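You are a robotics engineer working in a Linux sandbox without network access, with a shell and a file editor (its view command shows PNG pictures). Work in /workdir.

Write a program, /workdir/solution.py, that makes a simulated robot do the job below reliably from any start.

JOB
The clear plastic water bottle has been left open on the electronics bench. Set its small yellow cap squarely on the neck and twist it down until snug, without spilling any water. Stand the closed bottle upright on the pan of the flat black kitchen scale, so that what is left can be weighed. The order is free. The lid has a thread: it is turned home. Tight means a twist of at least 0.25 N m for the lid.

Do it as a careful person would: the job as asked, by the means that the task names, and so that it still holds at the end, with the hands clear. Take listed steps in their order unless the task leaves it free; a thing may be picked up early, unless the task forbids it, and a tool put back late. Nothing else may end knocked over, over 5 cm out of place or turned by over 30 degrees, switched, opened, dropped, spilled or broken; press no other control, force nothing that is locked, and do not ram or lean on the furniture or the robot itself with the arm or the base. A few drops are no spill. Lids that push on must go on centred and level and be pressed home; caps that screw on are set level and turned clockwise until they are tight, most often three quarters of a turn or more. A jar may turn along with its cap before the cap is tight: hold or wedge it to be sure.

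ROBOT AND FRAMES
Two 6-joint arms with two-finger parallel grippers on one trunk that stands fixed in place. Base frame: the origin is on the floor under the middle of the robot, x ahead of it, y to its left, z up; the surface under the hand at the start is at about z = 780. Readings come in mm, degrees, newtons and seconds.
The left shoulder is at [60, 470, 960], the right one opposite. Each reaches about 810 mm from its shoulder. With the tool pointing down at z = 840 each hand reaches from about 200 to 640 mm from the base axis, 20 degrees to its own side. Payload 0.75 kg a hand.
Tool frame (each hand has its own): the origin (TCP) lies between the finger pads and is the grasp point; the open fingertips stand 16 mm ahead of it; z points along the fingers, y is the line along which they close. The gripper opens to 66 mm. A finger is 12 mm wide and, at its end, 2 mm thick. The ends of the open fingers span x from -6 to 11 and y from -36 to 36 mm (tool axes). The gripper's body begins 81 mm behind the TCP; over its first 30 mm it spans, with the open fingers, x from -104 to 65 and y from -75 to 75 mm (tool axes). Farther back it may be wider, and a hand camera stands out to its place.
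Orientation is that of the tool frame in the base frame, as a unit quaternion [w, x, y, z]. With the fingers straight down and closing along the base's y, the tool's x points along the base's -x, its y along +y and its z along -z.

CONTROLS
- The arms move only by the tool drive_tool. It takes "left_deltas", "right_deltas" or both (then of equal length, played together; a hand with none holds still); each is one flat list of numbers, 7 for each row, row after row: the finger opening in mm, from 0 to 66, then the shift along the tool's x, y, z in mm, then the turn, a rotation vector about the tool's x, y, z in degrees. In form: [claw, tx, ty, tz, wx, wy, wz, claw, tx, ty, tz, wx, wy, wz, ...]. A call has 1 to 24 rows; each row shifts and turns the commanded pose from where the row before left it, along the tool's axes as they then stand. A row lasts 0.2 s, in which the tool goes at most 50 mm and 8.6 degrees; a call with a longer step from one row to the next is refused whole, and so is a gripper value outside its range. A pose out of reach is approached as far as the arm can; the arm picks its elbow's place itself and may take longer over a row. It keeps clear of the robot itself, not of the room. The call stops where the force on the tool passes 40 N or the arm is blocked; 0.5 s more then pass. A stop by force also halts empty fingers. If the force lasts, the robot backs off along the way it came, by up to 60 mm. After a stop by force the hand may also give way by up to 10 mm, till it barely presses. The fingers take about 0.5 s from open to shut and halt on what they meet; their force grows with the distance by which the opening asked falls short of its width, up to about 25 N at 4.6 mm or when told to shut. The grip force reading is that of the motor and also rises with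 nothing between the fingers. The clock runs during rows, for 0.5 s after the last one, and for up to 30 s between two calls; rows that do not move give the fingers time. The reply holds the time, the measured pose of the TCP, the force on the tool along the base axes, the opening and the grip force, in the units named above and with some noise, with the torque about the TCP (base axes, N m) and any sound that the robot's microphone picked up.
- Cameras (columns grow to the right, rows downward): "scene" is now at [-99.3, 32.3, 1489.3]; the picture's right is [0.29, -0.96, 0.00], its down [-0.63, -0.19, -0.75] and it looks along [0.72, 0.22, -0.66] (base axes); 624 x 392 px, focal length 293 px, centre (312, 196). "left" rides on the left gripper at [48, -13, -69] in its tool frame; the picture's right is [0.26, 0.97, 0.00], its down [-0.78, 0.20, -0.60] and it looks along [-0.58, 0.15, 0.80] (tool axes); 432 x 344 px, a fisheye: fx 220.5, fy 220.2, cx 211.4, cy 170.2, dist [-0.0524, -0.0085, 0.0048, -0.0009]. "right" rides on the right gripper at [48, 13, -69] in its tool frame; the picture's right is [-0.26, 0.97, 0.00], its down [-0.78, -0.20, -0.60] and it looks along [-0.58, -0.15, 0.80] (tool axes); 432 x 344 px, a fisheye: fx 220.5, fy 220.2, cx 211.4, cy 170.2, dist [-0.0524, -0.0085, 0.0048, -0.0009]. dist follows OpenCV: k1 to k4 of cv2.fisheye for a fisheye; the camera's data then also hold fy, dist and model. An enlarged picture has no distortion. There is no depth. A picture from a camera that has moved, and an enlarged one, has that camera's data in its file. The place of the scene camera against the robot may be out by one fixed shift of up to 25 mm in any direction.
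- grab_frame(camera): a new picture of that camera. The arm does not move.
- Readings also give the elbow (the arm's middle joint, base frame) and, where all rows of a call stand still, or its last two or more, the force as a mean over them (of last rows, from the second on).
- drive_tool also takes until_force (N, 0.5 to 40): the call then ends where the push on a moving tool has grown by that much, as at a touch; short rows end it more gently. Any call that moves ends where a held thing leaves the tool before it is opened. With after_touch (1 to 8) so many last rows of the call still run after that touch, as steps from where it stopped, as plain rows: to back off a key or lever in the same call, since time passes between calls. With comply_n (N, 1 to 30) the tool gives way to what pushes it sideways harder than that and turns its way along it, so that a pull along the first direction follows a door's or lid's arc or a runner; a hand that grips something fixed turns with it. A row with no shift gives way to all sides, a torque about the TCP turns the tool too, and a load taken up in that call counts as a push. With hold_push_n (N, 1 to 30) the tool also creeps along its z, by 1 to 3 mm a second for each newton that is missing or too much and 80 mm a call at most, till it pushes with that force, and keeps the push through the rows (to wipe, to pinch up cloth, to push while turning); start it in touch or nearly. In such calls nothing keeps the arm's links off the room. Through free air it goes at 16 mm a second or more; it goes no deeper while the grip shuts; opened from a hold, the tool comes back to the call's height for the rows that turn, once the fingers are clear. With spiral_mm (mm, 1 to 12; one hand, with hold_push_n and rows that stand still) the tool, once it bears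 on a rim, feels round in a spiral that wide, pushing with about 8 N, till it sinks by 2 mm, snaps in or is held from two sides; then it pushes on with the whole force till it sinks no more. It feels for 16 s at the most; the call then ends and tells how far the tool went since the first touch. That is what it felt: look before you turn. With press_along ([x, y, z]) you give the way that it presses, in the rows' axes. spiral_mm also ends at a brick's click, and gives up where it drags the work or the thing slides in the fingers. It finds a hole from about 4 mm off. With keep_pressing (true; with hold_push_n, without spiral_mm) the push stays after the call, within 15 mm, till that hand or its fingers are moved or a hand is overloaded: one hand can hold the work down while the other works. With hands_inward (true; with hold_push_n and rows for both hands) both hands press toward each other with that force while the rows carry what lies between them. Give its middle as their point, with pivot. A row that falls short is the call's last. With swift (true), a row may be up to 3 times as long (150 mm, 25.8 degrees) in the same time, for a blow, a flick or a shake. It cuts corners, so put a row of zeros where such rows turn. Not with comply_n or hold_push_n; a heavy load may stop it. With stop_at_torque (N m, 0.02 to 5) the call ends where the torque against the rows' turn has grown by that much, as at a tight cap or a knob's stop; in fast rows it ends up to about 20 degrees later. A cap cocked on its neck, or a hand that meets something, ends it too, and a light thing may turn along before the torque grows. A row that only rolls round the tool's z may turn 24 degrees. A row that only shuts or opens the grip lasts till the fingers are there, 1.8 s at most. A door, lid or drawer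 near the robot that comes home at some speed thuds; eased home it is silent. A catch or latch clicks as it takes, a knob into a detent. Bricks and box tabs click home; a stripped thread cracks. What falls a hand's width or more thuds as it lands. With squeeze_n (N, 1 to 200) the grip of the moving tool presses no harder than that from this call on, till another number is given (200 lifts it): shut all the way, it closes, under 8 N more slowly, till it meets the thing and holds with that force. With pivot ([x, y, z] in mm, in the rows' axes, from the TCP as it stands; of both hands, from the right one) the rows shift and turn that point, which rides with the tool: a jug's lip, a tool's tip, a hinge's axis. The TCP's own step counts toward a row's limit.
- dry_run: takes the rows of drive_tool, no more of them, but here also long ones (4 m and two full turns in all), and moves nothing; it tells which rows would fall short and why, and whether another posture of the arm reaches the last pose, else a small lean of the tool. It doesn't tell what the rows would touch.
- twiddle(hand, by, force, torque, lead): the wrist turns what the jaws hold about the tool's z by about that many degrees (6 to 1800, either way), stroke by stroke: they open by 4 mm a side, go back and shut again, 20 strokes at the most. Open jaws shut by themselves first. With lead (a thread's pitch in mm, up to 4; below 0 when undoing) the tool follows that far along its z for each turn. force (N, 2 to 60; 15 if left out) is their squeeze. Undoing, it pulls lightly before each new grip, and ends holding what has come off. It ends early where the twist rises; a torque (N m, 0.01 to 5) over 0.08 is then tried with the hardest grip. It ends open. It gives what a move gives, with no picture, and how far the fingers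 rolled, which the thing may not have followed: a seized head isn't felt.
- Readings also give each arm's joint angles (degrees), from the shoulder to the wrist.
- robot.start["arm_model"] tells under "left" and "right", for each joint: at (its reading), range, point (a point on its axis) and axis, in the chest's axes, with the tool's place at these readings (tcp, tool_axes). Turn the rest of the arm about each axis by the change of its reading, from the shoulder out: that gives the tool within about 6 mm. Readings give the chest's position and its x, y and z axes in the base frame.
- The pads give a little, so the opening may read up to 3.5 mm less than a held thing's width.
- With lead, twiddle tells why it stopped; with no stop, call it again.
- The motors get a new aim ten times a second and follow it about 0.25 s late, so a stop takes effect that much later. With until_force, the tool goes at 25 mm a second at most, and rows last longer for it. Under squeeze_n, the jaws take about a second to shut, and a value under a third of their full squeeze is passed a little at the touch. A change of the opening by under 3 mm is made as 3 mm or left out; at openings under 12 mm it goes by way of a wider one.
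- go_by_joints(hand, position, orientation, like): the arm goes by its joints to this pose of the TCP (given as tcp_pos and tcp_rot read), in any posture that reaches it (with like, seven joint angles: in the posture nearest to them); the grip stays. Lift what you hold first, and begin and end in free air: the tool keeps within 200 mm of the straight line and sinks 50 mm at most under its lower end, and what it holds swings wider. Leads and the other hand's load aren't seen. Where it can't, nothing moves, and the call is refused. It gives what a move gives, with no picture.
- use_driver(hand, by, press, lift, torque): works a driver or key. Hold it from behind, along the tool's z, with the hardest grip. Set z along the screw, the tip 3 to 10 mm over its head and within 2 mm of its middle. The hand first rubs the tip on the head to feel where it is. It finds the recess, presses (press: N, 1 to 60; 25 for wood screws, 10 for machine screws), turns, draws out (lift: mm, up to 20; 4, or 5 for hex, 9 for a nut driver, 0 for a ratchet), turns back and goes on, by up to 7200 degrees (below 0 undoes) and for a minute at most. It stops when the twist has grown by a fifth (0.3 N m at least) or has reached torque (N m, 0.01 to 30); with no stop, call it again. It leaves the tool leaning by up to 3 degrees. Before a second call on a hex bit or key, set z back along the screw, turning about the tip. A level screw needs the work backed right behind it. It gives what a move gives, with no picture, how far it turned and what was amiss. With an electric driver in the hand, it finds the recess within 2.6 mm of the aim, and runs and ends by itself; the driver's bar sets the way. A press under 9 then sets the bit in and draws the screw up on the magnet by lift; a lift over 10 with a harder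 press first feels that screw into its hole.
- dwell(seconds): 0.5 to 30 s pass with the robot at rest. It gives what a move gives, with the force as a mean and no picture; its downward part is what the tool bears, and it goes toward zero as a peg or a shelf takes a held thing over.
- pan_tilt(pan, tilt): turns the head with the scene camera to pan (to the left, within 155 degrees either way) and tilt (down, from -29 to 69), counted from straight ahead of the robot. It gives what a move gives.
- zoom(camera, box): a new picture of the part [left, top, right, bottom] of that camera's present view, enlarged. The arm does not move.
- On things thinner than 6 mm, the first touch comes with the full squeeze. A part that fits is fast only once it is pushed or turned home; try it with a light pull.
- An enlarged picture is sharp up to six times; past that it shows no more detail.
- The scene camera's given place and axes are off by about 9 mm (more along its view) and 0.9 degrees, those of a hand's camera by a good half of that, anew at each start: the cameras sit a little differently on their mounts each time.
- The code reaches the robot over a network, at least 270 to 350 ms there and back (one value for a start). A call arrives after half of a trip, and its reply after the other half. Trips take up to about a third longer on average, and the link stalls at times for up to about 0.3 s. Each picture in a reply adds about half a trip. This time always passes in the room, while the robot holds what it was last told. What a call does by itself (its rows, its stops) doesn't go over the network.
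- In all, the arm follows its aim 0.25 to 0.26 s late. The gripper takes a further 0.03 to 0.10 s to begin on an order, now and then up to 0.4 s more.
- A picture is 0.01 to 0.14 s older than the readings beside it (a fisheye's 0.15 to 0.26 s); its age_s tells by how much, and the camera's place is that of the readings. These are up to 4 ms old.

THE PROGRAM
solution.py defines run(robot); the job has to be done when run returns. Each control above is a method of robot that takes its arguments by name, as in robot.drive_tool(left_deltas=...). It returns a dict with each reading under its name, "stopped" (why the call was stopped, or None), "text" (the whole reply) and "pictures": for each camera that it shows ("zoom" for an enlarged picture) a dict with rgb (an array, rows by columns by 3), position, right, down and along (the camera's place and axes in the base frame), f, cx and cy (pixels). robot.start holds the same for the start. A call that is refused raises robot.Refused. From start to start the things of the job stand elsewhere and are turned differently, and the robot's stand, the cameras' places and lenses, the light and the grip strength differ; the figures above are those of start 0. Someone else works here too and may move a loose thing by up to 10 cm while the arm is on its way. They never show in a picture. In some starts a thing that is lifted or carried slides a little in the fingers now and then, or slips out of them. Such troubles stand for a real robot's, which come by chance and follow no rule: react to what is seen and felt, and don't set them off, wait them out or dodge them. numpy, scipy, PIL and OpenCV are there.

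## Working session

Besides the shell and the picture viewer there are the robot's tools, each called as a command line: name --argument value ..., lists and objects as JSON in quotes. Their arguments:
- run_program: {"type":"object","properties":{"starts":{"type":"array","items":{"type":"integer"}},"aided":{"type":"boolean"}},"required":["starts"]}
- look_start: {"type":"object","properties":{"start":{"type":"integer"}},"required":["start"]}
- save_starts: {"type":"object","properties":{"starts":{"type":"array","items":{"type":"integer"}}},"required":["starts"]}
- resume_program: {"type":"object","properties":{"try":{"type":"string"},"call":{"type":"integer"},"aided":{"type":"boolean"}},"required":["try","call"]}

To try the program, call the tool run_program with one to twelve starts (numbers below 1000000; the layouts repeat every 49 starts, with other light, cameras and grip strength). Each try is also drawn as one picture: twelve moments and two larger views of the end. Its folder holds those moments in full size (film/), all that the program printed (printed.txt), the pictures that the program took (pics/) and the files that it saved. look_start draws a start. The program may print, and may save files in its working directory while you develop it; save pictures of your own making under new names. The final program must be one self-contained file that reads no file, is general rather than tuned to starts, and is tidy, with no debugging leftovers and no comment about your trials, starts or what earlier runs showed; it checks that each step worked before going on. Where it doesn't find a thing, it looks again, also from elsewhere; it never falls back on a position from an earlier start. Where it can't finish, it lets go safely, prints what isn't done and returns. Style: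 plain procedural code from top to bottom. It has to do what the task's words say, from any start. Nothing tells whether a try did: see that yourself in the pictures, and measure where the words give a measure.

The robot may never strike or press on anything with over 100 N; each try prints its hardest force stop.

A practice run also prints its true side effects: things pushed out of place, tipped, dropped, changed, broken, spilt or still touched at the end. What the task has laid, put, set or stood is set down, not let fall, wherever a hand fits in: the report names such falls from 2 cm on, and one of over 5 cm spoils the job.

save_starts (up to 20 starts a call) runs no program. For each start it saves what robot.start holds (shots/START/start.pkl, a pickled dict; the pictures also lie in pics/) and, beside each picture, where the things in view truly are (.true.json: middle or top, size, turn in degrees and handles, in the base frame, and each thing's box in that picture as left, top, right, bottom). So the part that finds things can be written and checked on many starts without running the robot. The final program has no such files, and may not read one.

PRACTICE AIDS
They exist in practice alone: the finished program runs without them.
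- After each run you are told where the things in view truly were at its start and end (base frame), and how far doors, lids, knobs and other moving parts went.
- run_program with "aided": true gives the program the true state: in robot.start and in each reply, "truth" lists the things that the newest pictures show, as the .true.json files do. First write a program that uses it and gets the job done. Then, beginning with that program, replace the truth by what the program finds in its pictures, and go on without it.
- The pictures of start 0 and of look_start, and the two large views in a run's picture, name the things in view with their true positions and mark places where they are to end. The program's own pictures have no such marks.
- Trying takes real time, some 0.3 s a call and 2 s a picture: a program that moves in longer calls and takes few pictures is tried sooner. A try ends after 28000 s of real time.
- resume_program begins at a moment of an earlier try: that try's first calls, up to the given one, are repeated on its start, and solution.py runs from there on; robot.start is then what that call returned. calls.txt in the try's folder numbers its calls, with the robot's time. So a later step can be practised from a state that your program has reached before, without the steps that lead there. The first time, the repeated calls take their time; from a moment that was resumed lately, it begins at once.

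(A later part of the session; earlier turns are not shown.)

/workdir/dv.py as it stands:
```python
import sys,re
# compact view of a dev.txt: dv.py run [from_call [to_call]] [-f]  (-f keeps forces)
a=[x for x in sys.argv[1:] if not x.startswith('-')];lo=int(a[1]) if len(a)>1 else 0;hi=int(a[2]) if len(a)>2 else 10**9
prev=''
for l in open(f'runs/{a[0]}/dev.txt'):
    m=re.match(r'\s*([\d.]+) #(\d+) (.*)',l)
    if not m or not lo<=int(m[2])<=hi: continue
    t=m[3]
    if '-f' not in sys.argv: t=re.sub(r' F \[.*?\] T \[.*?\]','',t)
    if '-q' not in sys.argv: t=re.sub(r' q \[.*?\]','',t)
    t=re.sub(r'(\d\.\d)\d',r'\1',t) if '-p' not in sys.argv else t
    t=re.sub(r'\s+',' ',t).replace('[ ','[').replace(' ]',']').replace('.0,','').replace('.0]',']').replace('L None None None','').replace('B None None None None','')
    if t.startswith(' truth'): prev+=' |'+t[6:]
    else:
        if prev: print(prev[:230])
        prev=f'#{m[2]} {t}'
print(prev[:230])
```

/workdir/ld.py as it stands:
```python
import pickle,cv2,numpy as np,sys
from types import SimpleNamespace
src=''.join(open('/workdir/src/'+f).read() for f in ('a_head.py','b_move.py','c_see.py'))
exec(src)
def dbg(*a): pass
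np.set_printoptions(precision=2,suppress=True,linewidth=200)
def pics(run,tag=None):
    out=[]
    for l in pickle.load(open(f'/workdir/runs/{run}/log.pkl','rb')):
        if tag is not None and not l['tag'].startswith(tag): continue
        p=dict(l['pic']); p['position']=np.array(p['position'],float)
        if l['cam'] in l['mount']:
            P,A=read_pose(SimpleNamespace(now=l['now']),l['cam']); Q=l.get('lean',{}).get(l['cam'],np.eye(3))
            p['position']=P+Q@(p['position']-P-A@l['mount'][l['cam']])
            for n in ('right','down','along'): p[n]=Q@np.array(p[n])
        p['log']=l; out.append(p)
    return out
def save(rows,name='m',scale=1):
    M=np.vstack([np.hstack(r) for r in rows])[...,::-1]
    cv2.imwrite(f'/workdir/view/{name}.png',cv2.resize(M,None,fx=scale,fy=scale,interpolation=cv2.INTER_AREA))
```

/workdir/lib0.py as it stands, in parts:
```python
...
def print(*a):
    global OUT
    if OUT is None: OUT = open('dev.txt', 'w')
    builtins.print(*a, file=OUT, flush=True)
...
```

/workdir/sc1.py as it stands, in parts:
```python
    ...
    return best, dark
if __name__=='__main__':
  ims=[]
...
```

View /workdir/runs/032_start10/film.png

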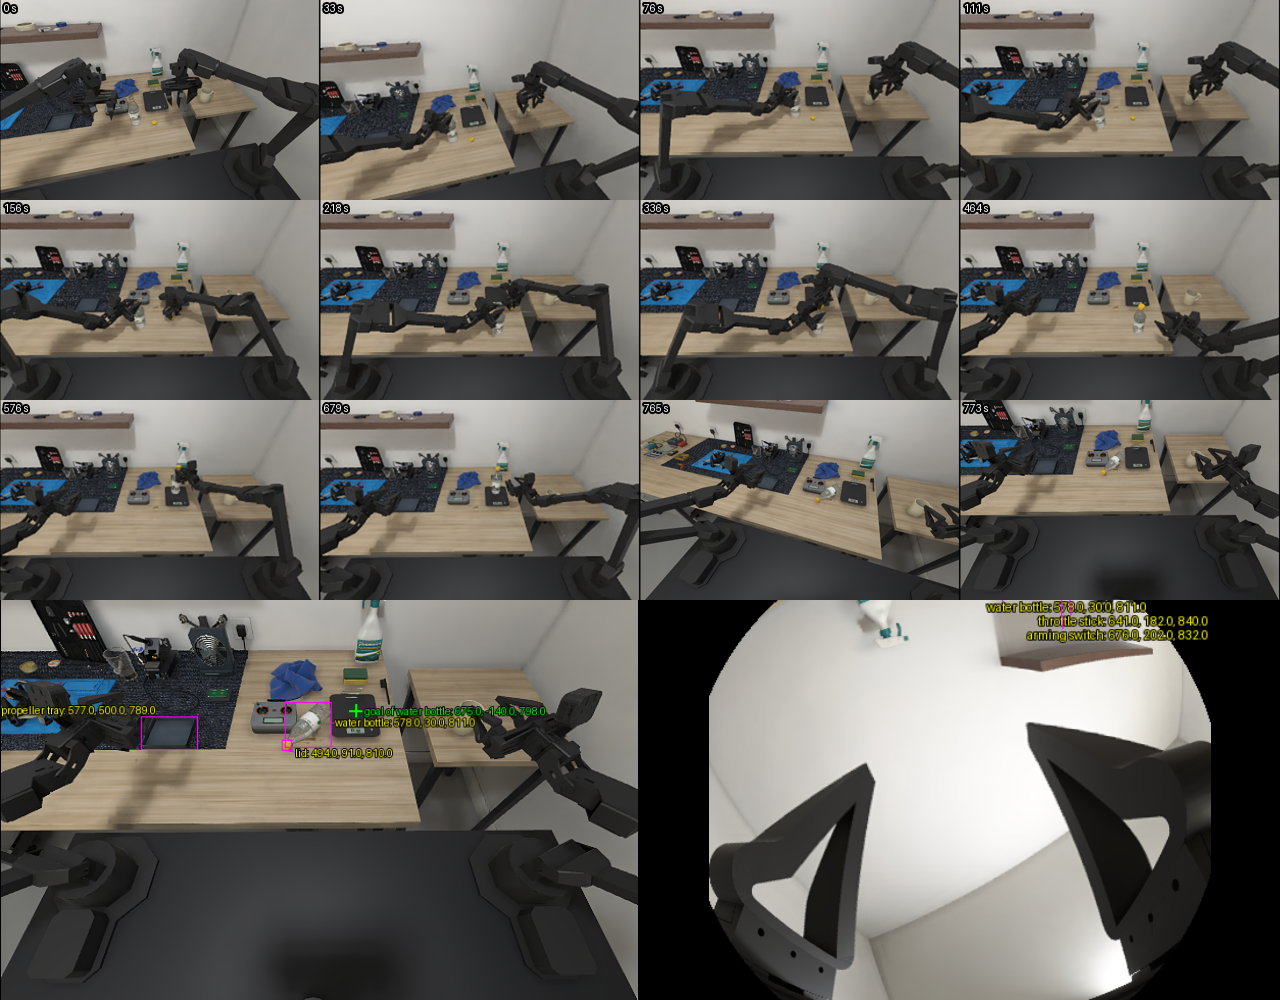

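```bash
cd /workdir && python3 dv.py 032_start10 425 | grep -v "pick_out\|band\|lower\|station\| seen\|at bottle" | sed -E 's/ rerr \[[^]]*\]//; s/carry right //' | cut -c1-190 | head -60
```

```text
#425 scale 0.6 [694.4 -133.5 777.6] 0
#425 == checkpoint hover 425
#438 open right p [699.1 -151.8 987.3] err [0.2 0.6 4.1] w 34.6 | B [692 -133 904] 53.0 0 [798 1011] L [692 -133 1008] -50.0 0
#440 open right p [699.1 -151.7 987.3] err [0.2 0.7 4.1] w 43.7 | B [692 -133 904] 53.0 0 [798 1011] L [692 -133 1008] -50.0 0
#442 open right p [699.1 -151.7 987.3] err [0.2 0.7 4.1] w 65.7 | B [692 -133 904] 53.0 0 [798 1011] L [692 -133 1008] -50.0 0 | B [692 -133 904] 53.0 0 [798 1011] L [692 -133 1008] -50.0 0
#450 scale 0.7 [694.4 -130.5 777.6] 0
#450 CHECK [731.9 -122.8 987.5] [700.4 -130.5 777.6] off [31.4 7.7 0.] | B [692 -133 904] 53.0 0 [798 1011] L [692 -133 1008] -50.0 0
#452 bottle in scene [731.5 -122.8 987.7] | B [692 -133 904] 53.0 0 [798 1011] L [692 -133 1008] -50.0 0
#464 gripped right p [703.1 -147.5 985.3] err [-0.4 1.0 -1.8] w 28.5 | B [692 -134 905] 53.0 0 [798 1011] L [692 -134 1008] -50.0 0
#466 OFFSET [-32.6 -24.0 -0.3] [735.7 -123.4 985.6]
#468 p [703.9 -147.2 985.3] err [0.3 1.3 -13.8] w 28.5 | B [693 -133 905] 53.0 0 [798 1011] L [693 -133 1008] -50.0 0
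#470 p [703.8 -147.1 985.3] err [1.0 1.7 -25.8] w 28.5 | B [693 -133 905] 53.0 0 [798 1011] L [693 -133 1008] -50.0 0
#472 p [703.8 -147.3 985.3] err [1.7 1.9 -37.8] w 28.5 | B [693 -133 905] 53.0 0 [798 1011] L [693 -133 1008] -51.0 0
#474 p [703.5 -147. 985.6] err [2.1 2.4 -49.5] w 28.5 | B [693 -134 905] 53.0 0 [798 1012] L [693 -133 1009] -50.0 0
#476 p [703.4 -146.9 986.8] err [2.4 3.0 -60.3] w 28.5 | B [692 -133 906] 53.0 0 [800 1013] L [693 -133 1010] -50.0 0
#478 p [703.5 -147.1 988.1] err [2.8 3.4 -71] w 28.5 | B [693 -133 908] 53.0 0 [801 1015] L [693 -133 1011] -50.0 0
#480 p [704.6 -147.4 991.5] err [4.3 3.5 -79.6] w 28.5 | B [695 -135 905] 54.0 1 [798 1013] L [695 -134 1009] -49.0 1
#482  >> drive_tool ['stopped in row 1 (right hand): the held thing left the tool; the commanded pose is now the measured one']
#482 p [703. -149.3 1038.3] err [0. 0. 0.] w 0.0
#483 p [678.2 -154. 1025.7] err [2.8 -0.5 -6.6] w 0.0
#484 scale 0.6 [694.4 -133.5 777.6] 0
#484 == checkpoint hover 484 | B [687 -139 906] 55.0 6 [796 1017] L [677 -140 1009] -49.0 6
#486 open right p [677.7 -153.6 1025.8] err [2.3 -0.1 -6.5] w 6.1 | B [697 -138 904] 55.0 0 [798 1011] L [697 -138 1008] -49.0 0
#488 open right p [677.7 -153.7 1025.7] err [2.3 -0.2 -6.6] w 16.0 | B [697 -138 904] 55.0 0 [798 1011] L [697 -138 1008] -49.0 0
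#490 open right p [677.7 -153.6 1025.7] err [2.3 -0.1 -6.6] w 65.7 | B [697 -138 904] 55.0 0 [798 1011] L [697 -138 1008] -49.0 0 | B [697 -138 904] 55.0 0 [798 1011] L [697 -138 1008] -49.0
#498 scale 0.7 [697.4 -130.5 777.6] 0
#498 CHECK [736.3 -127.2 988.3] [700.4 -130.5 777.6] off [35.8 3.3 0.] | B [697 -138 904] 55.0 0 [798 1011] L [697 -138 1008] -49.0 0
#500 bottle in scene [735.3 -127.0 988.8] | B [697 -138 904] 55.0 0 [798 1011] L [697 -138 1008] -49.0 0
#513 gripped right p [708.6 -151.9 987.2] err [-1.1 0.2 8.4] w 27.4 | B [698 -138 905] 54.0 0 [798 1011] L [698 -138 1008] -49.0 0
#515 OFFSET [-32.6 -24.0 -0.3] None
#517 p [708.7 -151.6 987.] err [-1. 0.5 -3.7] w 27.4 | B [698 -138 905] 54.0 0 [798 1011] L [698 -138 1008] -49.0 0
#519 p [708.8 -151.2 986.8] err [-0.8 1.2 -15.9] w 27.4 | B [698 -138 905] 54.0 0 [798 1011] L [698 -138 1008] -49.0 0
#521 p [709.5 -152.7 987.] err [0.1 0.4 -27.7] w 27.4 | B [698 -139 905] 54.0 0 [798 1011] L [699 -139 1008] -49.0 0
#523 p [708.8 -150.8 987.7] err [0.3 1.5 -39] w 27.4 | B [698 -137 905] 55.0 0 [799 1012] L [698 -137 1009] -49.0 0
#525 p [709.6 -152.4 990.1] err [1.3 1.0 -48.6] w 27.4 | B [699 -138 908] 54.0 0 [801 1015] L [698 -138 1012] -49.0 0
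#527 p [709.8 -152.4 990.6] err [2.5 0.5 -60.1] w 27.4 | B [699 -139 909] 54.0 0 [802 1015] L [699 -138 1012] -49.0 0
#529 p [710. -151.9 992.6] err [3.9 0.5 -70.1] w 27.4 | B [699 -138 911] 54.0 0 [804 1017] L [699 -138 1014] -49.0 0
#531 p [709.9 -150.9 995.8] err [5.2 1.5 -78.9] w 27.4 | B [700 -137 914] 54.0 1 [807 1021] L [699 -137 1018] -49.0 1
#533  >> drive_tool ['stopped in row 3 (right hand): the force on the tool passed its limit at 40 N (the readings are from after the stop); the commanded pose is now the measured one']
#533 p [709.5 -149.9 996.3] err [0. 0. 0.] w 27.4
#534 p [686.4 -155.9 988.6] err [4.7 -2.8 -19.7] w 27.0 | B [683 -141 906] 55.0 6 [796 1017] L [672 -143 1009] -48.0 6
#536 p [666.9 -154.3 994.2] err [3.7 -2.5 -26.1] w 27.4 | B [669 -137 907] 57.0 8 [795 1018] L [655 -140 1009] -47.0 8
#538 p [665.6 -152.6 994.6] err [1.5 -0.5 -37.7] w 27.4 | B [667 -136 908] 57.0 8 [796 1019] L [654 -139 1011] -47.0 8
#540 p [665.7 -152.6 1002.9] err [-0.6 1.5 -41.4] w 27.4 | B [668 -136 916] 57.0 8 [804 1027] L [654 -139 1018] -47.0 8
#542 p [667.8 -155.6 1016.1] err [-0.6 0.5 -40.2] w 27.4 | B [672 -139 929] 57.0 9 [817 1041] L [656 -142 1032] -47.0 9
#544 p [669. -155.4 1027.8] err [0.5 -0.2 -40.5] w 27.0 | B [673 -139 941] 57.0 9 [829 1053] L [657 -142 1043] -47.0 9
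#546 p [669.5 -155.8 1034.7] err [2.1 -1.4 -40.] w 27.0 | B [674 -140 948] 57.0 9 [836 1060] L [658 -142 1050] -47.0 9
#548 scale 0.7 [694.4 -130.5 777.6] 0
#548 == checkpoint hover 548
#558  >> drive_tool ['heard: thud']
#558 open right p [667.4 -155.8 1046.] err [0.0 -1.4 3.3] w 33.8 | B [577 29 811] -126.0 90 [773 850] L [494 90 811] 54.0 90
#560 open right p [667.3 -156. 1046.2] err [-0.0 -1.6 3.5] w 42.9 | B [578 30 811] -125.0 90 [771 851] L [494 91 810] 54.0 90
#562 open right p [667.3 -156. 1046.3] err [-0.0 -1.6 3.6] w 66.1 | B [578 30 811] -125.0 90 [771 851] L [494 91 810] 54.0 90 | B [578 30 811] -125.0 90 [771 851] L [494 91 810] 54.0 90
#585 GIVEUP the closed bottle could not be found
```

```bash
cd /workdir && for s in 1 2 4 5 6 8 9 11 24 25 37; do echo "== $s"; n=$(grep "checkpoint free" runs/032_start$s/dev.txt | awk '{print $NF}'); python3 dv.py 032_start$s $n | grep -E "gripped|OFFSET|CHECK|>>|GIVEUP" | sed -E 's/ rerr \[[^]]*\]//; s/ err \[[^]]*\]//; s/ L \[.*//' | cut -c1-150; done
```

```text
== 1
#402 gripped right p [358.9 -131.1 968.5] w 27.0 | B [346 -124 887] 97.0 0 [780 993]
#404 OFFSET [1.3 -7.4 10] [357.5 -123.6 958.4]
#464 CHECK [700.5 -130.8 965.4] [680.4 -134.8 765.3] off [20.0 4.0 0.] | B [666 -132 904] 75.0 0 [798 1011]
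== 2
#369 gripped right p [352.5 -155.5 973.4] w 29.1 | B [339 -140 887] 6.0 1 [780 994]
#371 OFFSET [1.1 -9.4 2] [351.3 -146.0 971.3]
#428 CHECK [721.0 -185.0 982.2] [683.0 -191.3 778.8] off [37.9 6.2 0.] | B [689 -182 904] -15.0 0 [798 1011]
#446 gripped right p [695.4 -202.6 991.] w 29.6 | B [689 -182 905] -15.0 0 [798 1011]
#448 OFFSET [-22.1 -18.2 6] [717.5 -184.3 984.9]
#512 CHECK [677.8 -194.6 982.3] [683.0 -191.3 778.8] off [-5.1 -3.3 0.] | B [652 -183 904] -12.0 0 [798 1011]
== 4
#340 gripped right p [324. -106.6 969.8] w 27.7 | B [342 -129 887] 6.0 0 [780 993]
#342 OFFSET [-30.1 14.6 2.6] [354.1 -121.2 967.1]
#405 CHECK [705.7 -184.6 983.6] [692.2 -185.5 773.5] off [13.4 0.9 0.] | B [674 -190 904] -13.0 0 [798 1011]
== 5
#338 gripped right p [348.3 -121.2 976.] w 28.6 | B [350 -124 887] 72.0 0 [780 993]
#340 OFFSET [-12.1 19.5 -14.9] [360.4 -140.7 990.9]
#404 CHECK [722.4 -155.9 1007.4] [692.3 -157.3 796] off [30.1 1.4 0.] | B [693 -140 904] 47.0 0 [798 1011]
#422 gripped right p [691.7 -140. 994.3] w 27.5 | B [693 -140 905] 47.0 0 [798 1011]
#424 OFFSET [-27.9 15.2 -15.1] [719.6 -155.2 1009.4]
#442  >> drive_tool ['stopped in row 3 (right hand): the force on the tool passed its limit at 40 N (the readings are from after the stop); the comman
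#489 GIVEUP the closed bottle could not be found
== 6
#303 gripped right p [339.1 -142.6 977.7] w 26.9 | B [336 -138 887] -169.0 1 [780 994]
#305 OFFSET [-44.4 -29.4 21.1] [383.5 -113.1 956.5]
#368 CHECK [755.8 -156.1 972.6] [727. -160.6 762.2] off [28.8 4.5 0.] | B [688 -183 904] 165.0 0 [798 1011]
#384 gripped right p [687.9 -192. 993.1] w 29.0 | B [688 -184 905] 165.0 1 [798 1012]
#386 OFFSET [-72.2 -33.0 21.8] [760.1 -158.9 971.2]
#443 CHECK [729.3 -155.8 972] [727. -160.6 762.2] off [2.3 4.8 0.] | B [662 -182 904] 163.0 0 [798 1011]
== 8
#307 gripped right p [357.2 -130.9 962.] w 30.2 | B [351 -134 887] -23.0 0 [780 993]
#309 OFFSET [-15.6 12.5 -17.5] [372.8 -143.4 979.5]
#369 CHECK [713.1 -142.9 987.8] [694.6 -148.8 786.1] off [18.5 5.8 0.] | B [668 -130 904] -26.0 0 [798 1011]
== 9
#967 gripped right p [337.1 -111.9 968.2] w 28.4 | B [349 -130 887] 128.0 0 [780 993]
#969 OFFSET [-43.9 23.8 -16.7] [381.0 -135.7 984.9]
#1029 CHECK [736.7 -133.4 1005.2] [718.3 -142. 791.4] off [18.3 8.5 0.] | B [684 -132 904] 107.0 0 [798 1011]
== 11
#462 gripped right p [364.8 -107.1 963.7] w 28.5 | B [366 -121 887] 45.0 0 [780 993]
#464 OFFSET [-23.2 22.2 -19.5] [388. -129.3 983.2]
#528 CHECK [708.7 -150.1 998.3] [702.6 -148.3 788.5] off [6.1 -1.8 0.] | B [667 -138 904] 51.0 0 [798 1011]
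== 24
#305 gripped right p [324.9 -131.3 963.5] w 28.4 | B [320 -135 887] -144.0 0 [780 993]
#307 OFFSET [-6.5 4.6 -15.9] [331.4 -135.9 979.4]
#371 CHECK [716.1 -76.9 992.8] [692.2 -87.2 784.5] off [23.9 10.2 0.] | B [683 -79 904] -161.0 0 [798 1011] 
== 25
#447 gripped right p [347.8 -145.1 968.2] w 28.8 | B [332 -133 887] -116.0 1 [780 994]
#449 OFFSET [-11.2 -10.7 -5.1] [359.0 -134.3 973.3]
#513 CHECK [734.3 -87.7 991.5] [706.3 -86.1 780.4] off [28. -1.6 0.] | B [688 -92 904] -158.0 0 [798 1011] 
#528 gripped right p [700.3 -109.5 988.3] w 27.6 | B [689 -94 905] -158.0 1 [798 1012]
#530 OFFSET [-43.7 -17.5 0.4] [744.0 -91.9 987.8]
#540  >> drive_tool ['stopped in row 3 (right hand): the force on the tool passed its limit at 40 N (the readings are from after the stop); the comman
#555  >> drive_tool ['stopped in row 3 (right hand): the force on the tool passed its limit at 40 N (the readings are from after the stop); the comman
#571  >> drive_tool ['stopped in row 2 (right hand): the force on the tool passed its limit at 40 N (the readings are from after the stop); the comman
#587  >> drive_tool ['stopped in row 3 (right hand): the force on the tool passed its limit at 40 N (the readings are from after the stop); the comman
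#599  >> drive_tool ['stopped in row 3 (right hand): the force on the tool passed its limit at 40 N (the readings are from after the stop); the comman
#623 CHECK [716.8 -82.4 992.4] [706.3 -86.1 780.4] off [10.5 3.6 0.] | B [673 -87 904] -164.0 0 [798 1011]
== 37
#323 gripped right p [338. -121.9 964.7] w 28.8 | B [336 -125 887] -113.0 0 [780 993]
#325 OFFSET [-24.6 14.0 -7.5] [362.6 -135.9 972.2]
#387 CHECK [722.1 -140.4 983.4] [702.8 -150.2 777.3] off [19.2 9.8 0.] | B [673 -128 904] -123.0 0 [798 1011]
```

```bash
cd /workdir && cat > ev.py <<'E'
import sys,re,glob
# one-line event trace of each start of a run
for d in sorted(glob.glob(f'runs/{sys.argv[1]}_start*'),key=lambda x:int(x.split('start')[1])):
    if len(sys.argv)>2 and d.split('start')[1] not in sys.argv[2:]: continue
    out=[];legs=0;tw=[]
    for l in open(d+'/dev.txt'):
        m=re.match(r'\s*([\d.]+) #(\d+) (.*)',l)
        if not m: continue
        t=m[3];n=m[2]
        if t.startswith('carry'): legs+=1; continue
        if t.startswith('twist'): tw.append(t.split()); continue
        e=None
        if t.startswith('gripped'): e='%s%s@%s'%(t.split()[1][0].upper(),re.search(r' w ([\d.]+)',t)[1],n)
        elif t.startswith('yellow') and float(t.split()[2])<0.6: e='SLID'
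        elif t.startswith('cap sits'):
            v=[float(x) for x in re.search(r'\[(.*)\]',t)[1].split()]
            if abs(v[2]-17)>2.5 or abs(v[0]-1.8)>2.5: e='capslid(%.0f,%.0f)'%(v[0],v[2])
        elif t.startswith('put down'): e='putdown'
        elif t.startswith('RESULT'): e='gap%.1f'%float(t.split()[-1])
        elif '>>' in t: e='LEFT' if 'left the tool' in t else 'FORCE@'+n if 'force' in t else 'heard(%s)@%s'%(t.split('heard: ')[1][:14],n) if 'heard' in t else t[:70]
        elif t.startswith('CHECK'): e='off'+re.sub(r'\s+',' ',t.split('off')[1])
        elif t.startswith('GIVEUP'): e=t
        elif 'checkpoint' in t and ('tight' in t): e='T%s:%s'%(tw[-1][1],tw[-1][2]) if tw else 'T'
        if e:
            if legs: out.append('c%d'%legs); legs=0
            out.append(e)
    print(d.split('_')[1],' '.join(out))
E
python3 ev.py 032 | cut -c1-1100
```

```text
start1 L22.3@21 c11 L22.7@98 R30.2@120 c11 L37.1@173 gap-0.5 gap-0.2 gap-0.0 gap-7.0 T268.0:0.41 R27.0@402 c16 off [20.05 4.03 0. ]
start2 L22.9@20 c10 L22.9@73 R30.7@100 c7 SLID L22.9@147 c4 LEFT c1 L22.9@171 c8 L36.9@213 gap-5.7 T264.0:0.4 R29.1@369 c15 off [37.97 6.23 0. ] R29.6@446 c8 off [-5.17 -3.32 0. ]
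start4 L22.8@24 c9 L22.4@75 R30.8@106 c10 L36.5@157 gap-0.2 gap-6.3 T268.0:0.43 R27.7@340 c17 off [13.44 0.91 0. ]
start5 L23.1@20 c9 L23.5@70 R30.6@102 c11 L37.7@157 gap-7.2 T372.0:0.43 R28.6@338 c16 off [30.1 1.4 0. ] R27.5@422 c8 FORCE@442 c7 GIVEUP the closed bottle could not be found
start6 L22.8@22 c7 L22.8@73 R30.4@92 c10 L36.0@143 gap-7.0 T359.0:0.42 R26.9@303 c17 off [28.89 4.5 0. ] R29.0@384 c8 off [2.37 4.86 0. ]
start8 L22.7@23 c10 L22.9@99 R30.2@122 c10 L36.3@175 gap-6.5 T264.0:0.44 R30.2@307 c16 off [18.5 5.81 0. ]
start9 L22.7@21 R30.6@56 c11 L36.4@109 gap1.4 gap0.8 gap1.1 gap-0.2 gap0.5 gap-0.2 gap-0.2 gap0.1 gap-0.9 gap0.0 gap0.4 gap-0.3 gap-0.4 putdown R30.6@535 gap1.1 gap0.2 gap0.4 gap1.3 gap1.4 gap0.5 gap1.2 gap1.3 gap-6.8 T264.0:0.45 R28.4@967 c16 off [18.36 8.52 0. ]
start10 L22.8@23 c5 LEFT c1 L23.2@56 c10 L23.6@98 R30.8@126 c12 L36.1@183 gap-7.1 T264.0:0.38 R28.1@343 c5 LEFT c1 off [-327.06 54.01 0. ] R28.1@387 c17 off [31.44 7.75 0. ] R28.5@464 c7 LEFT c2 off [35.88 3.36 0. ] R27.4@513 c8 FORCE@533 c8 heard(thud'])@558 GIVEUP the closed bottle could not be found
start11 L22.9@19 c7 L22.6@68 R30.4@102 capslid(-2,18) capslid(-2,18)    >> drive_tool ['right hand out of reach, approached as far as the a    >> drive_tool ['right hand out of reach, approached as far as the a    >> drive_tool ['right hand out of reach, approached as far as the a    >> drive_tool ['right hand out of reach, approached as far as the a    >> drive_tool ['right hand out of reach, approached as far as the a    >> drive_tool ['right hand out of reach, approached as far as the a    >> drive_tool ['right hand out of reach, approached as far as the a    >> drive_tool ['right hand out of reach, approached as far as the a    >> drive_tool ['right hand out of reach, approached as far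 as the a    >> drive_tool ['right hand out of reach, approached as far as the a    >> drive_tool ['right hand out of reach, approached as far as the a    >> drive_tool ['right hand out of reach, approached as far as the a    >> drive_tool ['right hand out of reach, approached as far as the a    >> drive_tool ['right hand out of reach, approached as far as the a    >> drive_tool ['right hand out of 
start24 L22.6@19 c11 L22.6@72 R30.4@100 c14 L36.0@162 gap-6.4 T264.0:0.4 R28.4@305 c17 off [23.91 10.24 0. ]
start25 L22.8@103 c10 L22.4@159 R30.8@190 c14 L34.4@253 gap-7.1 T263.0:0.39 R28.8@447 c17 off [28. -1.67 0. ] R27.6@528 c4 FORCE@540 c8 FORCE@555 c8 FORCE@571 c8 FORCE@587 c6 FORCE@599 c1 off [10.53 3.66 0. ]
start37 L22.6@23 c11 L23.2@81 R30.4@113 c12 L33.8@171 gap-7.0 T268.0:0.43 R28.8@323 c17 off [19.29 9.8 0. ]
```

```bash
cd /workdir && python3 dv.py 032_start10 23 42 | grep -E "carry|gripped|>>|yellow" | sed -E 's/ rerr \[[^]]*\]//; s/ L \[.*//' | cut -c1-170; echo; python3 dv.py 032_start2 113 158 | grep -E "carry|gripped|>>|yellow" | sed -E 's/ rerr \[[^]]*\]//; s/ L \[.*//' | cut -c1-170; echo; python3 dv.py 032_start10 548 558 -f | sed -E 's/ rerr \[[^]]*\]//; s/ T \[[^]]*\]//; s/ L \[.*//' | cut -c1-170;  python3 dv.py 032_start10 346 357 -f | sed -E 's/ rerr \[[^]]*\]//; s/ L \[.*//' | cut -c1-190
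```

```text
#23 gripped left p [474.2 -1.9 983.5] err [-2.2 0.6 -9.2] w 22.8 | B [486 16 887] 136.0 1 [780 994]
#32 carry left p [475. -3.3 983.5] err [-1.4 -0.7 -21.2] w 22.8
#33 yellow 3024 1.0 | B [487 16 887] 136.0 1 [780 994]
#34 carry left p [474.7 -3.4 983.5] err [-1.0 -1.8 -33.2] w 22.8
#35 yellow 3024 1.0 | B [486 16 887] 136.0 1 [780 994]
#36 carry left p [475.6 -1.7 986.2] err [0.2 -1.2 -42.5] w 22.8
#37 yellow 3024 0.9 | B [489 18 890] 136.0 2 [782 997]
#38 carry left p [475.5 -1.6 994.1] err [1.4 -0.5 -46.6] w 22.8
#39 yellow 3024 0.9 | B [489 18 897] 137.0 1 [790 1005]
#40 carry left p [473.4 -2.6 1002.2] err [0.5 -0.8 -48.9] w 22.8
#41 yellow 3024 0.9 | B [487 15 906] 136.0 1 [798 1013]
#42  >> drive_tool ['stopped in row 4 (left hand): the held thing left the tool; the commanded pose is now the measured one']
#42 carry left p [462.8 9.3 1023.9] err [0. 0. 0.] w 0.0

#113 yellow 3179 1.0 | B [380 28 891] 19.0 1 [784 998]
#114 carry left p [386. 28.2 997.9] err [0.0 -1.1 -38.2] w 22.9
#115 yellow 3179 1.0 | B [382 25 904] 19.0 2 [796 1011]
#116 carry left p [377.9 4.8 1019.5] err [-0.0 2.2 -20.7] w 22.1
#117 yellow 3179 0.9 | B [374 0 921] 16.0 4 [812 1030]
#118 carry left p [370.3 -21.7 1011.5] err [0.2 2.6 -16.7] w 22.1
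#119 yellow 3179 0.9 | B [365 -25 913] 14.0 3 [805 1021]
#120 carry left p [364. -48.3 1000.7] err [1.8 2.9 -18] w 21.8
#121 yellow 3179 0.1 | B [358 -50 900] 13.0 3 [792 1008]
#147 gripped left p [368.6 -43.9 982.7] err [0.9 -0.6 -6.6] w 22.9 | B [363 -46 887] 13.0 0 [780 994]
#150 carry left p [368.2 -44. 982.7] err [0.5 -0.7 -18.6] w 22.9
#151 yellow 3157 1.0 | B [363 -46 887] 13.0 0 [780 993]
#152 carry left p [368.1 -43.9 982.7] err [0.0 -0.7 -30.6] w 22.9
#153 yellow 3157 1.0 | B [362 -46 887] 13.0 0 [780 993]
#154 carry left p [368.2 -43.9 983.1] err [-0.3 -0.7 -42.2] w 22.9
#155 yellow 3157 1.0 | B [362 -46 887] 13.0 1 [780 994]
#156 carry left p [368. -44.1 992.] err [-0.9 -0.9 -45.3] w 22.9
#157 yellow 3157 1.0 | B [363 -47 896] 12.0 1 [789 1003]
#158  >> drive_tool ['stopped in row 3 (left hand): the held thing left the tool; the commanded pose is now the measured one']
#158 carry left p [369. -44.5 1017.7] err [0. 0. 0.] w 0.0

#548 scale 0.7 [694.4 -130.5 777.6] 0
#548 == checkpoint hover 548
#549 lower right p [669.3 -154.7 1037.7] err [1.9 -0.3 -33.] F [5.7, 4 -10.1] w 27.0
#550 lower right p [668.8 -153.9 1040.4] err [1.4 0.4 -26.3] F [6.8, 2.5, -7.8] w 27.0
#551 lower right p [668.8 -153.9 1042.4] err [1.4 0.4 -20.3] F [4.5, 2 -6.5] w 27.0
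#552 lower right p [668.6 -154.1 1044.8] err [1.2 0.2 -13.9] F [7 3.4, -2.5] w 27.0
#553 lower right p [668.2 -154.2 1046.1] err [0.8 0.1 -8.6] F [10.4, 6.2, -0.7] w 27.0
#554 lower right p [667.8 -154.5 1046.1] err [0.4 -0.1 -4.6] F [6.9, 4.7, -0.1] w 27.0
#555 lower right p [667.3 -154.8 1045.7] err [-0.0 -0.4 -1.] F [5.7, 4.2, 0.7] w 27.0
#556 lower right p [666.9 -154.7 1045.8] err [-0.4 -0.3 3.1] F [3.4, 2.3, 2.9] w 27.0 | B [675 -137 959] 58.0 12 [846 1073]
#558  >> drive_tool ['heard: thud']
#558 open right p [667.4 -155.8 1046.] err [0.0 -1.4 3.3] F [1.4, 1.3, 1.7] w 33.8
#347 carry right p [377.4 -136.6 968.2] err [-0.2 -0.4 -14.5] F [4.6, 2.8, -12.8] T [0.3, -0.3, 0.1] w 27.7 | B [363 -124 887] 121.0 0 [780 993]
#349 carry right p [377.2 -136.6 968.2] err [-0.1 -1.5 -26.5] F [5.4, 5.2, -16.4] T [-0.1, 0.1, 0.1] w 27.7 | B [363 -125 887] 121.0 0 [780 993]
#351 carry right p [375.9 -135.2 977.2] err [-1.3 -1.2 -29.5] F [0.4, 2.7, -17.5] T [-0.2, 0.2, -0] w 27.7 | B [363 -123 896] 122.0 1 [789 1003]
#353 carry right p [377.5 -136.7 989.3] err [-0.9 -2.4 -29.4] F [-0.8, -1.1, -19.4] T [0.2, -0.2, 0] w 27.7 | B [365 -122 903] 121.0 2 [795 1011]
#355 carry right p [377.2 -133.9 995.7] err [-0.8 -0.8 -29.7] F [-1.7, 0.5, -14.4] T [0.2, -0.3, -0] w 27.4 | B [351 -119 890] 121.0 6 [780 1001]
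#357  >> drive_tool ['stopped in row 6 (right hand): the held thing left the tool; the commanded pose is now the measured one']
#357 carry right p [403.4 -134.5 1019.2] err [0. 0. 0.] F [0.2, 1 3.3] T [-0.2, 0.3, -0] w 0.0
```

```bash
cd /workdir && cat > wv.py <<'E'
import sys,re,glob,subprocess
def nums(s): return [float(x) for x in re.findall(r'-?\d+\.?\d*',s)]
for d in sorted(glob.glob(f'runs/{sys.argv[1]}_start*'),key=lambda x:int(x.split('start')[1])):
    L=open(d+'/dev.txt').read().split('\n')
    try: i0=[i for i,l in enumerate(L) if 'checkpoint free' in l][0]
    except IndexError: continue
    rec=[];cur=None
    for l in L[i0:]:
        m=re.match(r'\s*([\d.]+) #(\d+) (.*)',l)
        if not m: continue
        t=m[3]
        if ' right p ' in t: cur=dict(k=t.split()[0],p=nums(re.search(r' p \[(.*?)\]',t)[1]),e=nums(re.search(r'err \[(.*?)\]',t)[1])[2],w=float(re.search(r' w ([\d.]+)',t)[1])); rec.append(cur)
        elif 'truth' in t and cur is not None and 'B' not in cur and 'None' not in t.split(' L ')[0]:
            v=nums(t.split(' L ')[0]); cur['B']=v
        elif t.startswith('CHECK'): break
    g=[r for r in rec if r['k']=='gripped'][0]; c=[r for r in rec if r['k']=='carry' and 'B' in r]; lo=[r for r in rec if r['k']=='lower']
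    if not lo: continue
    rel=lambda r:r['B'][2]-r['p'][2]
    print(d.split('_')[1],'w %.1f->%.1f'%(g['w'],c[-1]['w']),'slide@lift %.1f @end %.1f'%(rel(g)-rel(c[5]),rel(g)-rel(c[-1])),'foot',[int(r['B'][5]-780) for r in c],'tilt',max(r['B'][4] for r in c),'lag %.0f'%min(r['e'] for r in c),'stand %.1f'%(lo[-1]['p'][2]-g['p'][2]-18),'lowlag %.0f'%lo[2]['e'])
E
python3 wv.py 032; python3 ev.py 032 11 | sed 's/   >> drive_tool \[.right hand out of reach, approached as far as the a/OOR/g' | cut -c1-400; python3 dv.py 032_start11 100 135 -q | grep -v pick_out | sed -E 's/ rerr \[[^]]*\]//; s/B \[.* L/L/' | cut -c1-200 | head -24
```

```text
start1 w 27.0->24.5 slide@lift 4.0 @end 4.1 foot [0, -1, 10, 20, 35, 52, 46, 39, 43, 41, 41, 41, 40, 41, 41, 40] tilt 3.0 lag -28 stand 4.4 lowlag -18
start2 w 29.1->28.6 slide@lift 22.7 @end 23.0 foot [0, 5, 0, 9, 24, 29, 23, 22, 24, 23, 22, 22, 23, 21, 23] tilt 2.0 lag -25 stand 23.0 lowlag -16
start4 w 27.7->25.1 slide@lift 2.6 @end 2.7 foot [0, 0, 10, 23, 33, 47, 51, 42, 43, 42, 43, 42, 42, 42, 42, 41, 43] tilt 4.0 lag -28 stand 3.8 lowlag -18
start5 w 28.6->25.5 slide@lift 5.0 @end 4.2 foot [0, 0, 8, 19, 33, 50, 42, 41, 41, 39, 39, 41, 40, 40, 40, 41] tilt 4.0 lag -28 stand 4.3 lowlag -20
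start6 w 26.9->26.6 slide@lift 0.3 @end 0.7 foot [0, 5, 15, 26, 38, 54, 50, 44, 46, 46, 46, 45, 45, 44, 46, 45, 46] tilt 3.0 lag -25 stand 0.4 lowlag -17
start8 w 30.2->25.2 slide@lift 5.9 @end 6.5 foot [0, -1, 8, 18, 33, 49, 38, 38, 38, 35, 37, 37, 37, 36, 37, 38] tilt 5.0 lag -27 stand 7.7 lowlag -19
start9 w 28.4->25.6 slide@lift 3.5 @end 3.8 foot [0, 0, 11, 22, 37, 51, 42, 41, 41, 41, 40, 41, 42, 40, 40, 41] tilt 4.0 lag -27 stand 4.8 lowlag -18
start11 w 28.5->27.9 slide@lift 0.6 @end 1.1 foot [0, 1, 11, 19, 25, 40, 57, 46, 44, 43, 45, 44, 44, 45, 44, 43, 43] tilt 3.0 lag -30 stand 1.9 lowlag -19
start24 w 28.4->27.8 slide@lift -0.2 @end 0.5 foot [0, 5, 16, 26, 43, 50, 45, 45, 45, 44, 44, 44, 44, 45, 44, 45, 43] tilt 3.0 lag -25 stand 0.8 lowlag -21
start25 w 28.8->28.4 slide@lift 1.0 @end 0.6 foot [0, 5, 16, 25, 41, 54, 42, 45, 43, 45, 44, 42, 45, 44, 43, 43, 43] tilt 4.0 lag -25 stand 1.4 lowlag -19
start37 w 28.8->25.1 slide@lift 5.8 @end 6.4 foot [0, -1, 6, 16, 30, 44, 45, 38, 39, 39, 38, 37, 37, 38, 37, 38, 38] tilt 5.0 lag -27 stand 7.2 lowlag -19
start11 L22.9@19 c7 L22.6@68 R30.4@102 capslid(-2,18) capslid(-2,18) OOR OOR OOR OOR OOR OOR OOR OOR OOR OOR OOR OOR OOR OOR OOR OOR OOR OOR OOR OOR OOR OOR OOR OOR OOR OOR OOR OOR OOR OOR OOR OOR OOR OOR OOR OOR OOR OOR OOR OOR OOR OOR OOR OOR OOR OOR OOR OOR OOR OOR OOR OOR OOR OOR OOR OOR OOR OOR OOR OOR OOR OOR OOR OOR OOR OOR OOR OOR OOR OOR OOR OOR OOR OOR OOR OOR OOR OOR OOR OOR OOR OOR OOR
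#100 low right p [452.4 -102.4 796.6] err [5.0 2.4 5.6] w 49.9 q [43.1, 48 0 65.6, -0.1, 66.5, -0.7]
#100 cap in tool [0.8 0.7 18] bench 778.5
#102 gripped right p [451. -104.6 796.3] err [3.6 0.2 5.3] w 30.4 q [43.1, 48 0 65.6, -0.2, 67.2, 0.1] | L [451 -102 787] -90.0 0
#108 cap sits [-1.7 -0.2 17.5] 30.1 | L [487 -216 830] -103.0 1
#109 cap sits [-1.6 -0.2 17.6] 30.1 | L [487 -216 830] -103.0 1
#113  >> drive_tool ['right hand out of reach, approached as far as the arm can: row 6 (row 6: the arm is stretched; short by 8.0 mm and 1.0 degrees)']
#114  >> drive_tool ['right hand out of reach, approached as far as the arm can: row 1 (row 1: the arm is stretched; short by 10.0 mm and 1.0 degrees)']
#115  >> drive_tool ['right hand out of reach, approached as far as the arm can: row 1 (row 1: the arm is stretched; short by 10.0 mm and 1.0 degrees)']
#116  >> drive_tool ['right hand out of reach, approached as far as the arm can: row 1 (row 1: the arm is stretched; short by 13.0 mm and 1.0 degrees)']
#117  >> drive_tool ['right hand out of reach, approached as far as the arm can: row 1 (row 1: the arm is stretched; short by 12.0 mm and 1.0 degrees)']
#118  >> drive_tool ['right hand out of reach, approached as far as the arm can: row 1 (row 1: the arm is stretched; short by 11.0 mm and 1.0 degrees)']
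#119  >> drive_tool ['right hand out of reach, approached as far as the arm can: row 1 (row 1: the arm is stretched; short by 11.0 mm and 1.0 degrees)']
#120  >> drive_tool ['right hand out of reach, approached as far as the arm can: row 1 (row 1: the arm is stretched; short by 12.0 mm and 1.0 degrees)']
#121  >> drive_tool ['right hand out of reach, approached as far as the arm can: row 1 (row 1: the arm is stretched; short by 11.0 mm and 1.0 degrees)']
#122  >> drive_tool ['right hand out of reach, approached as far as the arm can: row 1 (row 1: the arm is stretched; short by 11.0 mm and 1.0 degrees)']
#123  >> drive_tool ['right hand out of reach, approached as far as the arm can: row 1 (row 1: the arm is stretched; short by 10.0 mm and 1.0 degrees)']
#124  >> drive_tool ['right hand out of reach, approached as far as the arm can: row 1 (row 1: the arm is stretched; short by 5.0 mm and 0.0 degrees)']
#125  >> drive_tool ['right hand out of reach, approached as far as the arm can: row 1 (row 1: the arm is stretched; short by 6.0 mm and 0.0 degrees)']
#126 look down right p [520.3 -193.4 1027.6] err [-6.0 -2253.8 -81.8] w 30.1 q [31.1, 51.5, 0 13.5, -0.2, 116.9, -7.9]
#128  >> drive_tool ['right hand out of reach, approached as far as the arm can: row 1 (row 1: the arm is stretched; short by 12.0 mm and 1.0 degrees)']
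#130  >> drive_tool ['right hand out of reach, approached as far as the arm can: row 6 (row 6: the arm is stretched; short by 13.0 mm and 0.0 degrees)']
#131  >> drive_tool ['right hand out of reach, approached as far as the arm can: row 4 (row 4: the arm is stretched; short by 10.0 mm and 0.0 degrees)']
#132  >> drive_tool ['right hand out of reach, approached as far as the arm can: row 4 (row 4: the arm is stretched; short by 12.0 mm and 0.0 degrees)']
#133  >> drive_tool ['right hand out of reach, approached as far as the arm can: row 3 (row 3: the arm is stretched; short by 12.0 mm and 0.0 degrees)']
```

```bash
cd /workdir && python3 dv.py 032_start9 109 900 -p | grep -E "axis|RESULT|fit held|cap sits|look down" | sed -E 's/ err \[[^]]*\]//; s/ rerr \[[^]]*\]//; s/\[7[78][0-9] 99[0-9]\]//' | cut -c1-150 | awk 'NR<26 || (NR>33 && NR<50)'
```

```text
#111 cap sits [0.91 -0.28 17.28] 30.6 | B [351 -124 887] 123.0 1  L [486 -220 836] -104.0 2
#114 look down right p [383.5 -106.9 1064.1] w 30.6
#117 look down right p [399. -96.4 1043.] w 30.6
#118 axis [0.16 0.18] 10.28 0.29
#119 look down right p [400.6 -94.9 1037.6] w 30.6
#120 axis [0.68 0.18] 10.54 0.24
#121 cap sits [1.69 -0.38 16.96] 30.6 | B [351 -125 887] 123.0 1  L [398 -97 1029] -83.0 1
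#124 fit held [2.22 -0.23 17.33] 0.71 ring [359.77 -124.96 978.27] 0.87
#130 fit held [1.85 -0.29 17.] 0.73 ring [358.7 -124.65 977.97] 0.81
#143 RESULT (0, 0) gap 1.36 | B [352 -125 887] 123.0 0  L [355 -126 1000] -84.0 2
#152 fit held [1.97 -0.75 17.05] 0.68 ring [359.24 -124.79 978.33] 0.78
#171 RESULT (0, 0) gap 0.84 | B [351 -125 887] 123.0 0  L [354 -126 1000] -84.0 2
#181 fit held [2.35 -0.23 16.79] 0.66 ring [358.99 -124.49 978.13] 0.82
#224 RESULT (-0.9, 0) gap 1.08 | B [352 -125 887] 123.0 0  L [356 -124 1000] -84.0 2
#235 fit held [2.37 -0.19 17.1] 0.69 ring [358.62 -124.56 978.44] 0.82
#251 RESULT (0.9, 0) gap -0.21 | B [351 -125 887] 123.0 0  L [354 -126 999] -83.0 2
#265 fit held [2.12 -0.3 16.89] 0.71 ring [358.93 -124.45 978.01] 0.81
#278 RESULT (0, -0.9) gap 0.45 | B [351 -125 887] 123.0 0  L [355 -126 999] -83.0 2
#290 fit held [2.18 -0.34 16.91] 0.7 ring [358.65 -124.42 978.53] 0.78
#299 RESULT (0, 0.9) gap -0.22 | B [351 -125 887] 123.0 0  L [354 -124 999] -83.0 2
#311 fit held [2.16 -0.28 16.93] 0.76 ring [358.85 -124.47 978.47] 0.78
#318 RESULT (0, 0) gap -0.21 | B [351 -125 886] 123.0 0  L [355 -125 999] -83.0 3
#330 fit held [2.09 -0.84 16.83] 0.74 ring [358.84 -124.47 977.98] 0.81
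#347 RESULT (-1.1, -1.1) gap 0.08 | B [351 -125 886] 123.0 0  L [356 -125 999] -83.0 3
#359 fit held [2.37 -0.23 17.07] 0.71 ring [358.06 -124.76 979.13] 0.69
#499 RESULT (1.8, 0) gap -0.39 | B [351 -126 886] 124.0 0  L [353 -126 999] -82.0 4
#539 cap sits [3.96 -0.75 17.94] 30.6 | B [350 -126 887] 124.0 0  L [485 -221 825] -102.0 4
#540 cap sits [3.94 -0.74 17.75] 30.6 | B [350 -126 887] 124.0 0  L [485 -221 825] -102.0 4
#545 look down right p [386.6 -105.8 1071.4] w 30.6
#548 look down right p [409.7 -92.5 1043.3] w 30.6
#549 axis [-1.09 0.96] 10.39 0.18
#551 look down right p [404.6 -92.3 1040.9] w 30.6
#552 axis [-0.96 0.65] 10.7 0.18
#553 cap sits [4.08 -0.58 17.85] 30.6 | B [350 -126 886] 124.0 0  L [400 -97 1032] -81.0 3
#556 fit held [4.25 -0.31 17.93] 0.69 ring [359.76 -124.86 977.89] 0.85
#562 fit held [4.42 -0.58 18.03] 0.64 ring [358.34 -124.59 977.07] 0.76
#602 RESULT (0, 0) gap 1.12 | B [350 -126 887] 124.0 0  L [354 -125 999] -80.0 1
#614 fit held [4.79 -0.32 17.77] 0.73 ring [357.98 -124.76 978.03] 0.81
#625 RESULT (0, 0) gap 0.2 | B [350 -126 887] 124.0 0  L [354 -125 999] -80.0 1
#638 fit held [4.97 -0.49 17.24] 0.71 ring [357.59 -124.77 978.14] 0.79
#665 RESULT (-0.9, 0) gap 0.42 | B [350 -126 886] 124.0 0  L [354 -125 999] -80.0 2
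```

```bash
cd /workdir && python3 dv.py 032_start9 700 900 -p | grep -E "RESULT" | cut -c1-150; grep -A1 "twist 91" runs/032_start9/dev.txt | cut -c1-160; python3 - <<'E'
exec(open('ld.py').read())
P={p['log']['call']:p for p in pics('032_start9') if p['log']['box']}
ims=[]
for c in (118,120,552,124,130,311):
    p=P[c]; im=p['rgb'].copy()
    ims.append(im)
    print(c,np.degrees(Rotation.from_matrix(p['log']['lean']['right']).as_rotvec()),p['log']['mount']['right'])
save([ims[:3],ims[3:]])
E
```

```text
#743 RESULT (0, -0.9) gap 1.38 | B [350 -126 886] 126.0 0 [780 993] L [355 -127 999] -80.0 2
#775 RESULT (0, 0.9) gap 0.51 | B [350 -126 886] 126.0 0 [780 993] L [352 -126 999] -80.0 4
#797 RESULT (0, 0) gap 1.16 | B [350 -127 886] 126.0 0 [780 993] L [354 -126 999] -80.0 4
#832 RESULT (-1.1, -1.1) gap 1.27 | B [350 -127 886] 126.0 0 [780 993] L [355 -126 999] -80.0 4
#856 RESULT (1.1, 1.1) gap -6.82 | B [351 -126 887] 127.0 1 [780 994] L [352 -127 993] -80.0 1
1140.0 #886 twist 91.0 0.09 29.9
1140.0 #887       truth  B [351.0, -127.0, 887.0] 128.0 1 [780.0, 994.0]  L [352.0, -126.0, 992.0] -170.0 1
118 [0. 0. 0.] [-1.83 -0.82 -4.59]
120 [ 0.86 -0.73  0.  ] [-1.83 -0.82 -4.59]
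552 [ 1.72 -3.91  0.02] [-1.83 -0.82 -4.59]
124 [ 1.72 -3.91  0.02] [-1.83 -0.82 -4.59]
130 [ 1.72 -3.91  0.02] [-1.83 -0.82 -4.59]
311 [ 1.72 -3.91  0.02] [-1.83 -0.82 -4.59]
```

View /workdir/view/m.png

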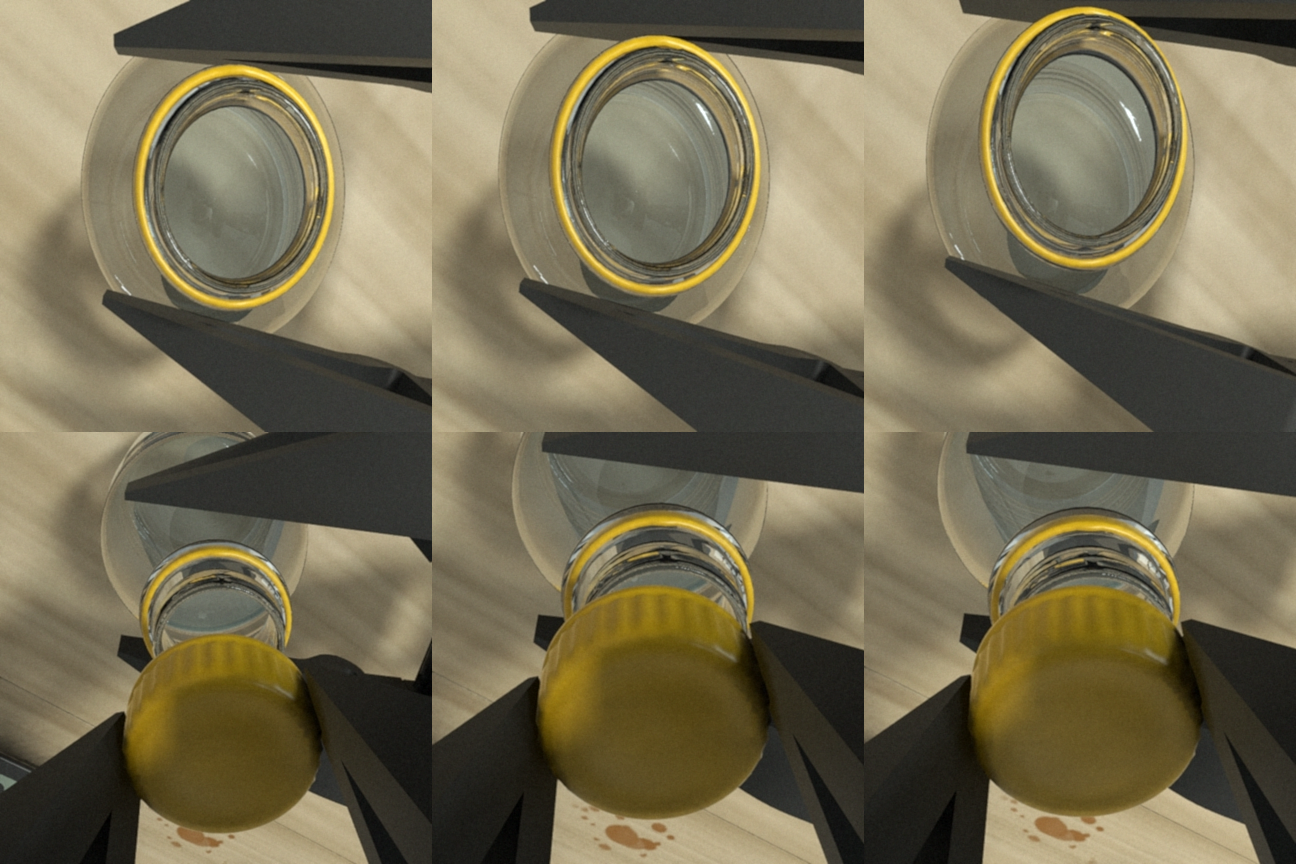

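```bash
cd /workdir && cat > lk.py <<'E'
exec(open('ld.py').read())
import glob,re,os
def lookdowns(runs):
    out=[]
    for d in sum([sorted(glob.glob(f'runs/{r}_start*')) for r in runs],[]):
        run=d.split('/')[1]
        calls=[int(re.search(r'#(\d+)',l)[1]) for l in open(d+'/dev.txt') if re.search(r'#\d+ axis',l)]
        P=pics(run); byc={p['log']['call']:p for p in P}
        for c in calls:
            if c in byc: out.append((run,c,byc[c],byc.get(c+1)))
    return out
if __name__=='__main__':
    D=lookdowns(['030','032']); pickle.dump(D,open('view/lookdowns.pkl','wb'))
    seen=set(); ims=[]
    for run,c,p,_ in D[::-1]:
        if run in seen: continue
        seen.add(run); im=p['rgb'].copy(); cv2.putText(im,run,(5,25),0,0.8,(255,0,0),2); ims.append(im)
    ims=ims[::-1]; print(len(ims))
    ims+= [ims[0]*0]*(-len(ims)%5)
    save([ims[i:i+5] for i in range(0,len(ims),5)],scale=0.68)
E
python3 lk.py
```

```text
15
```

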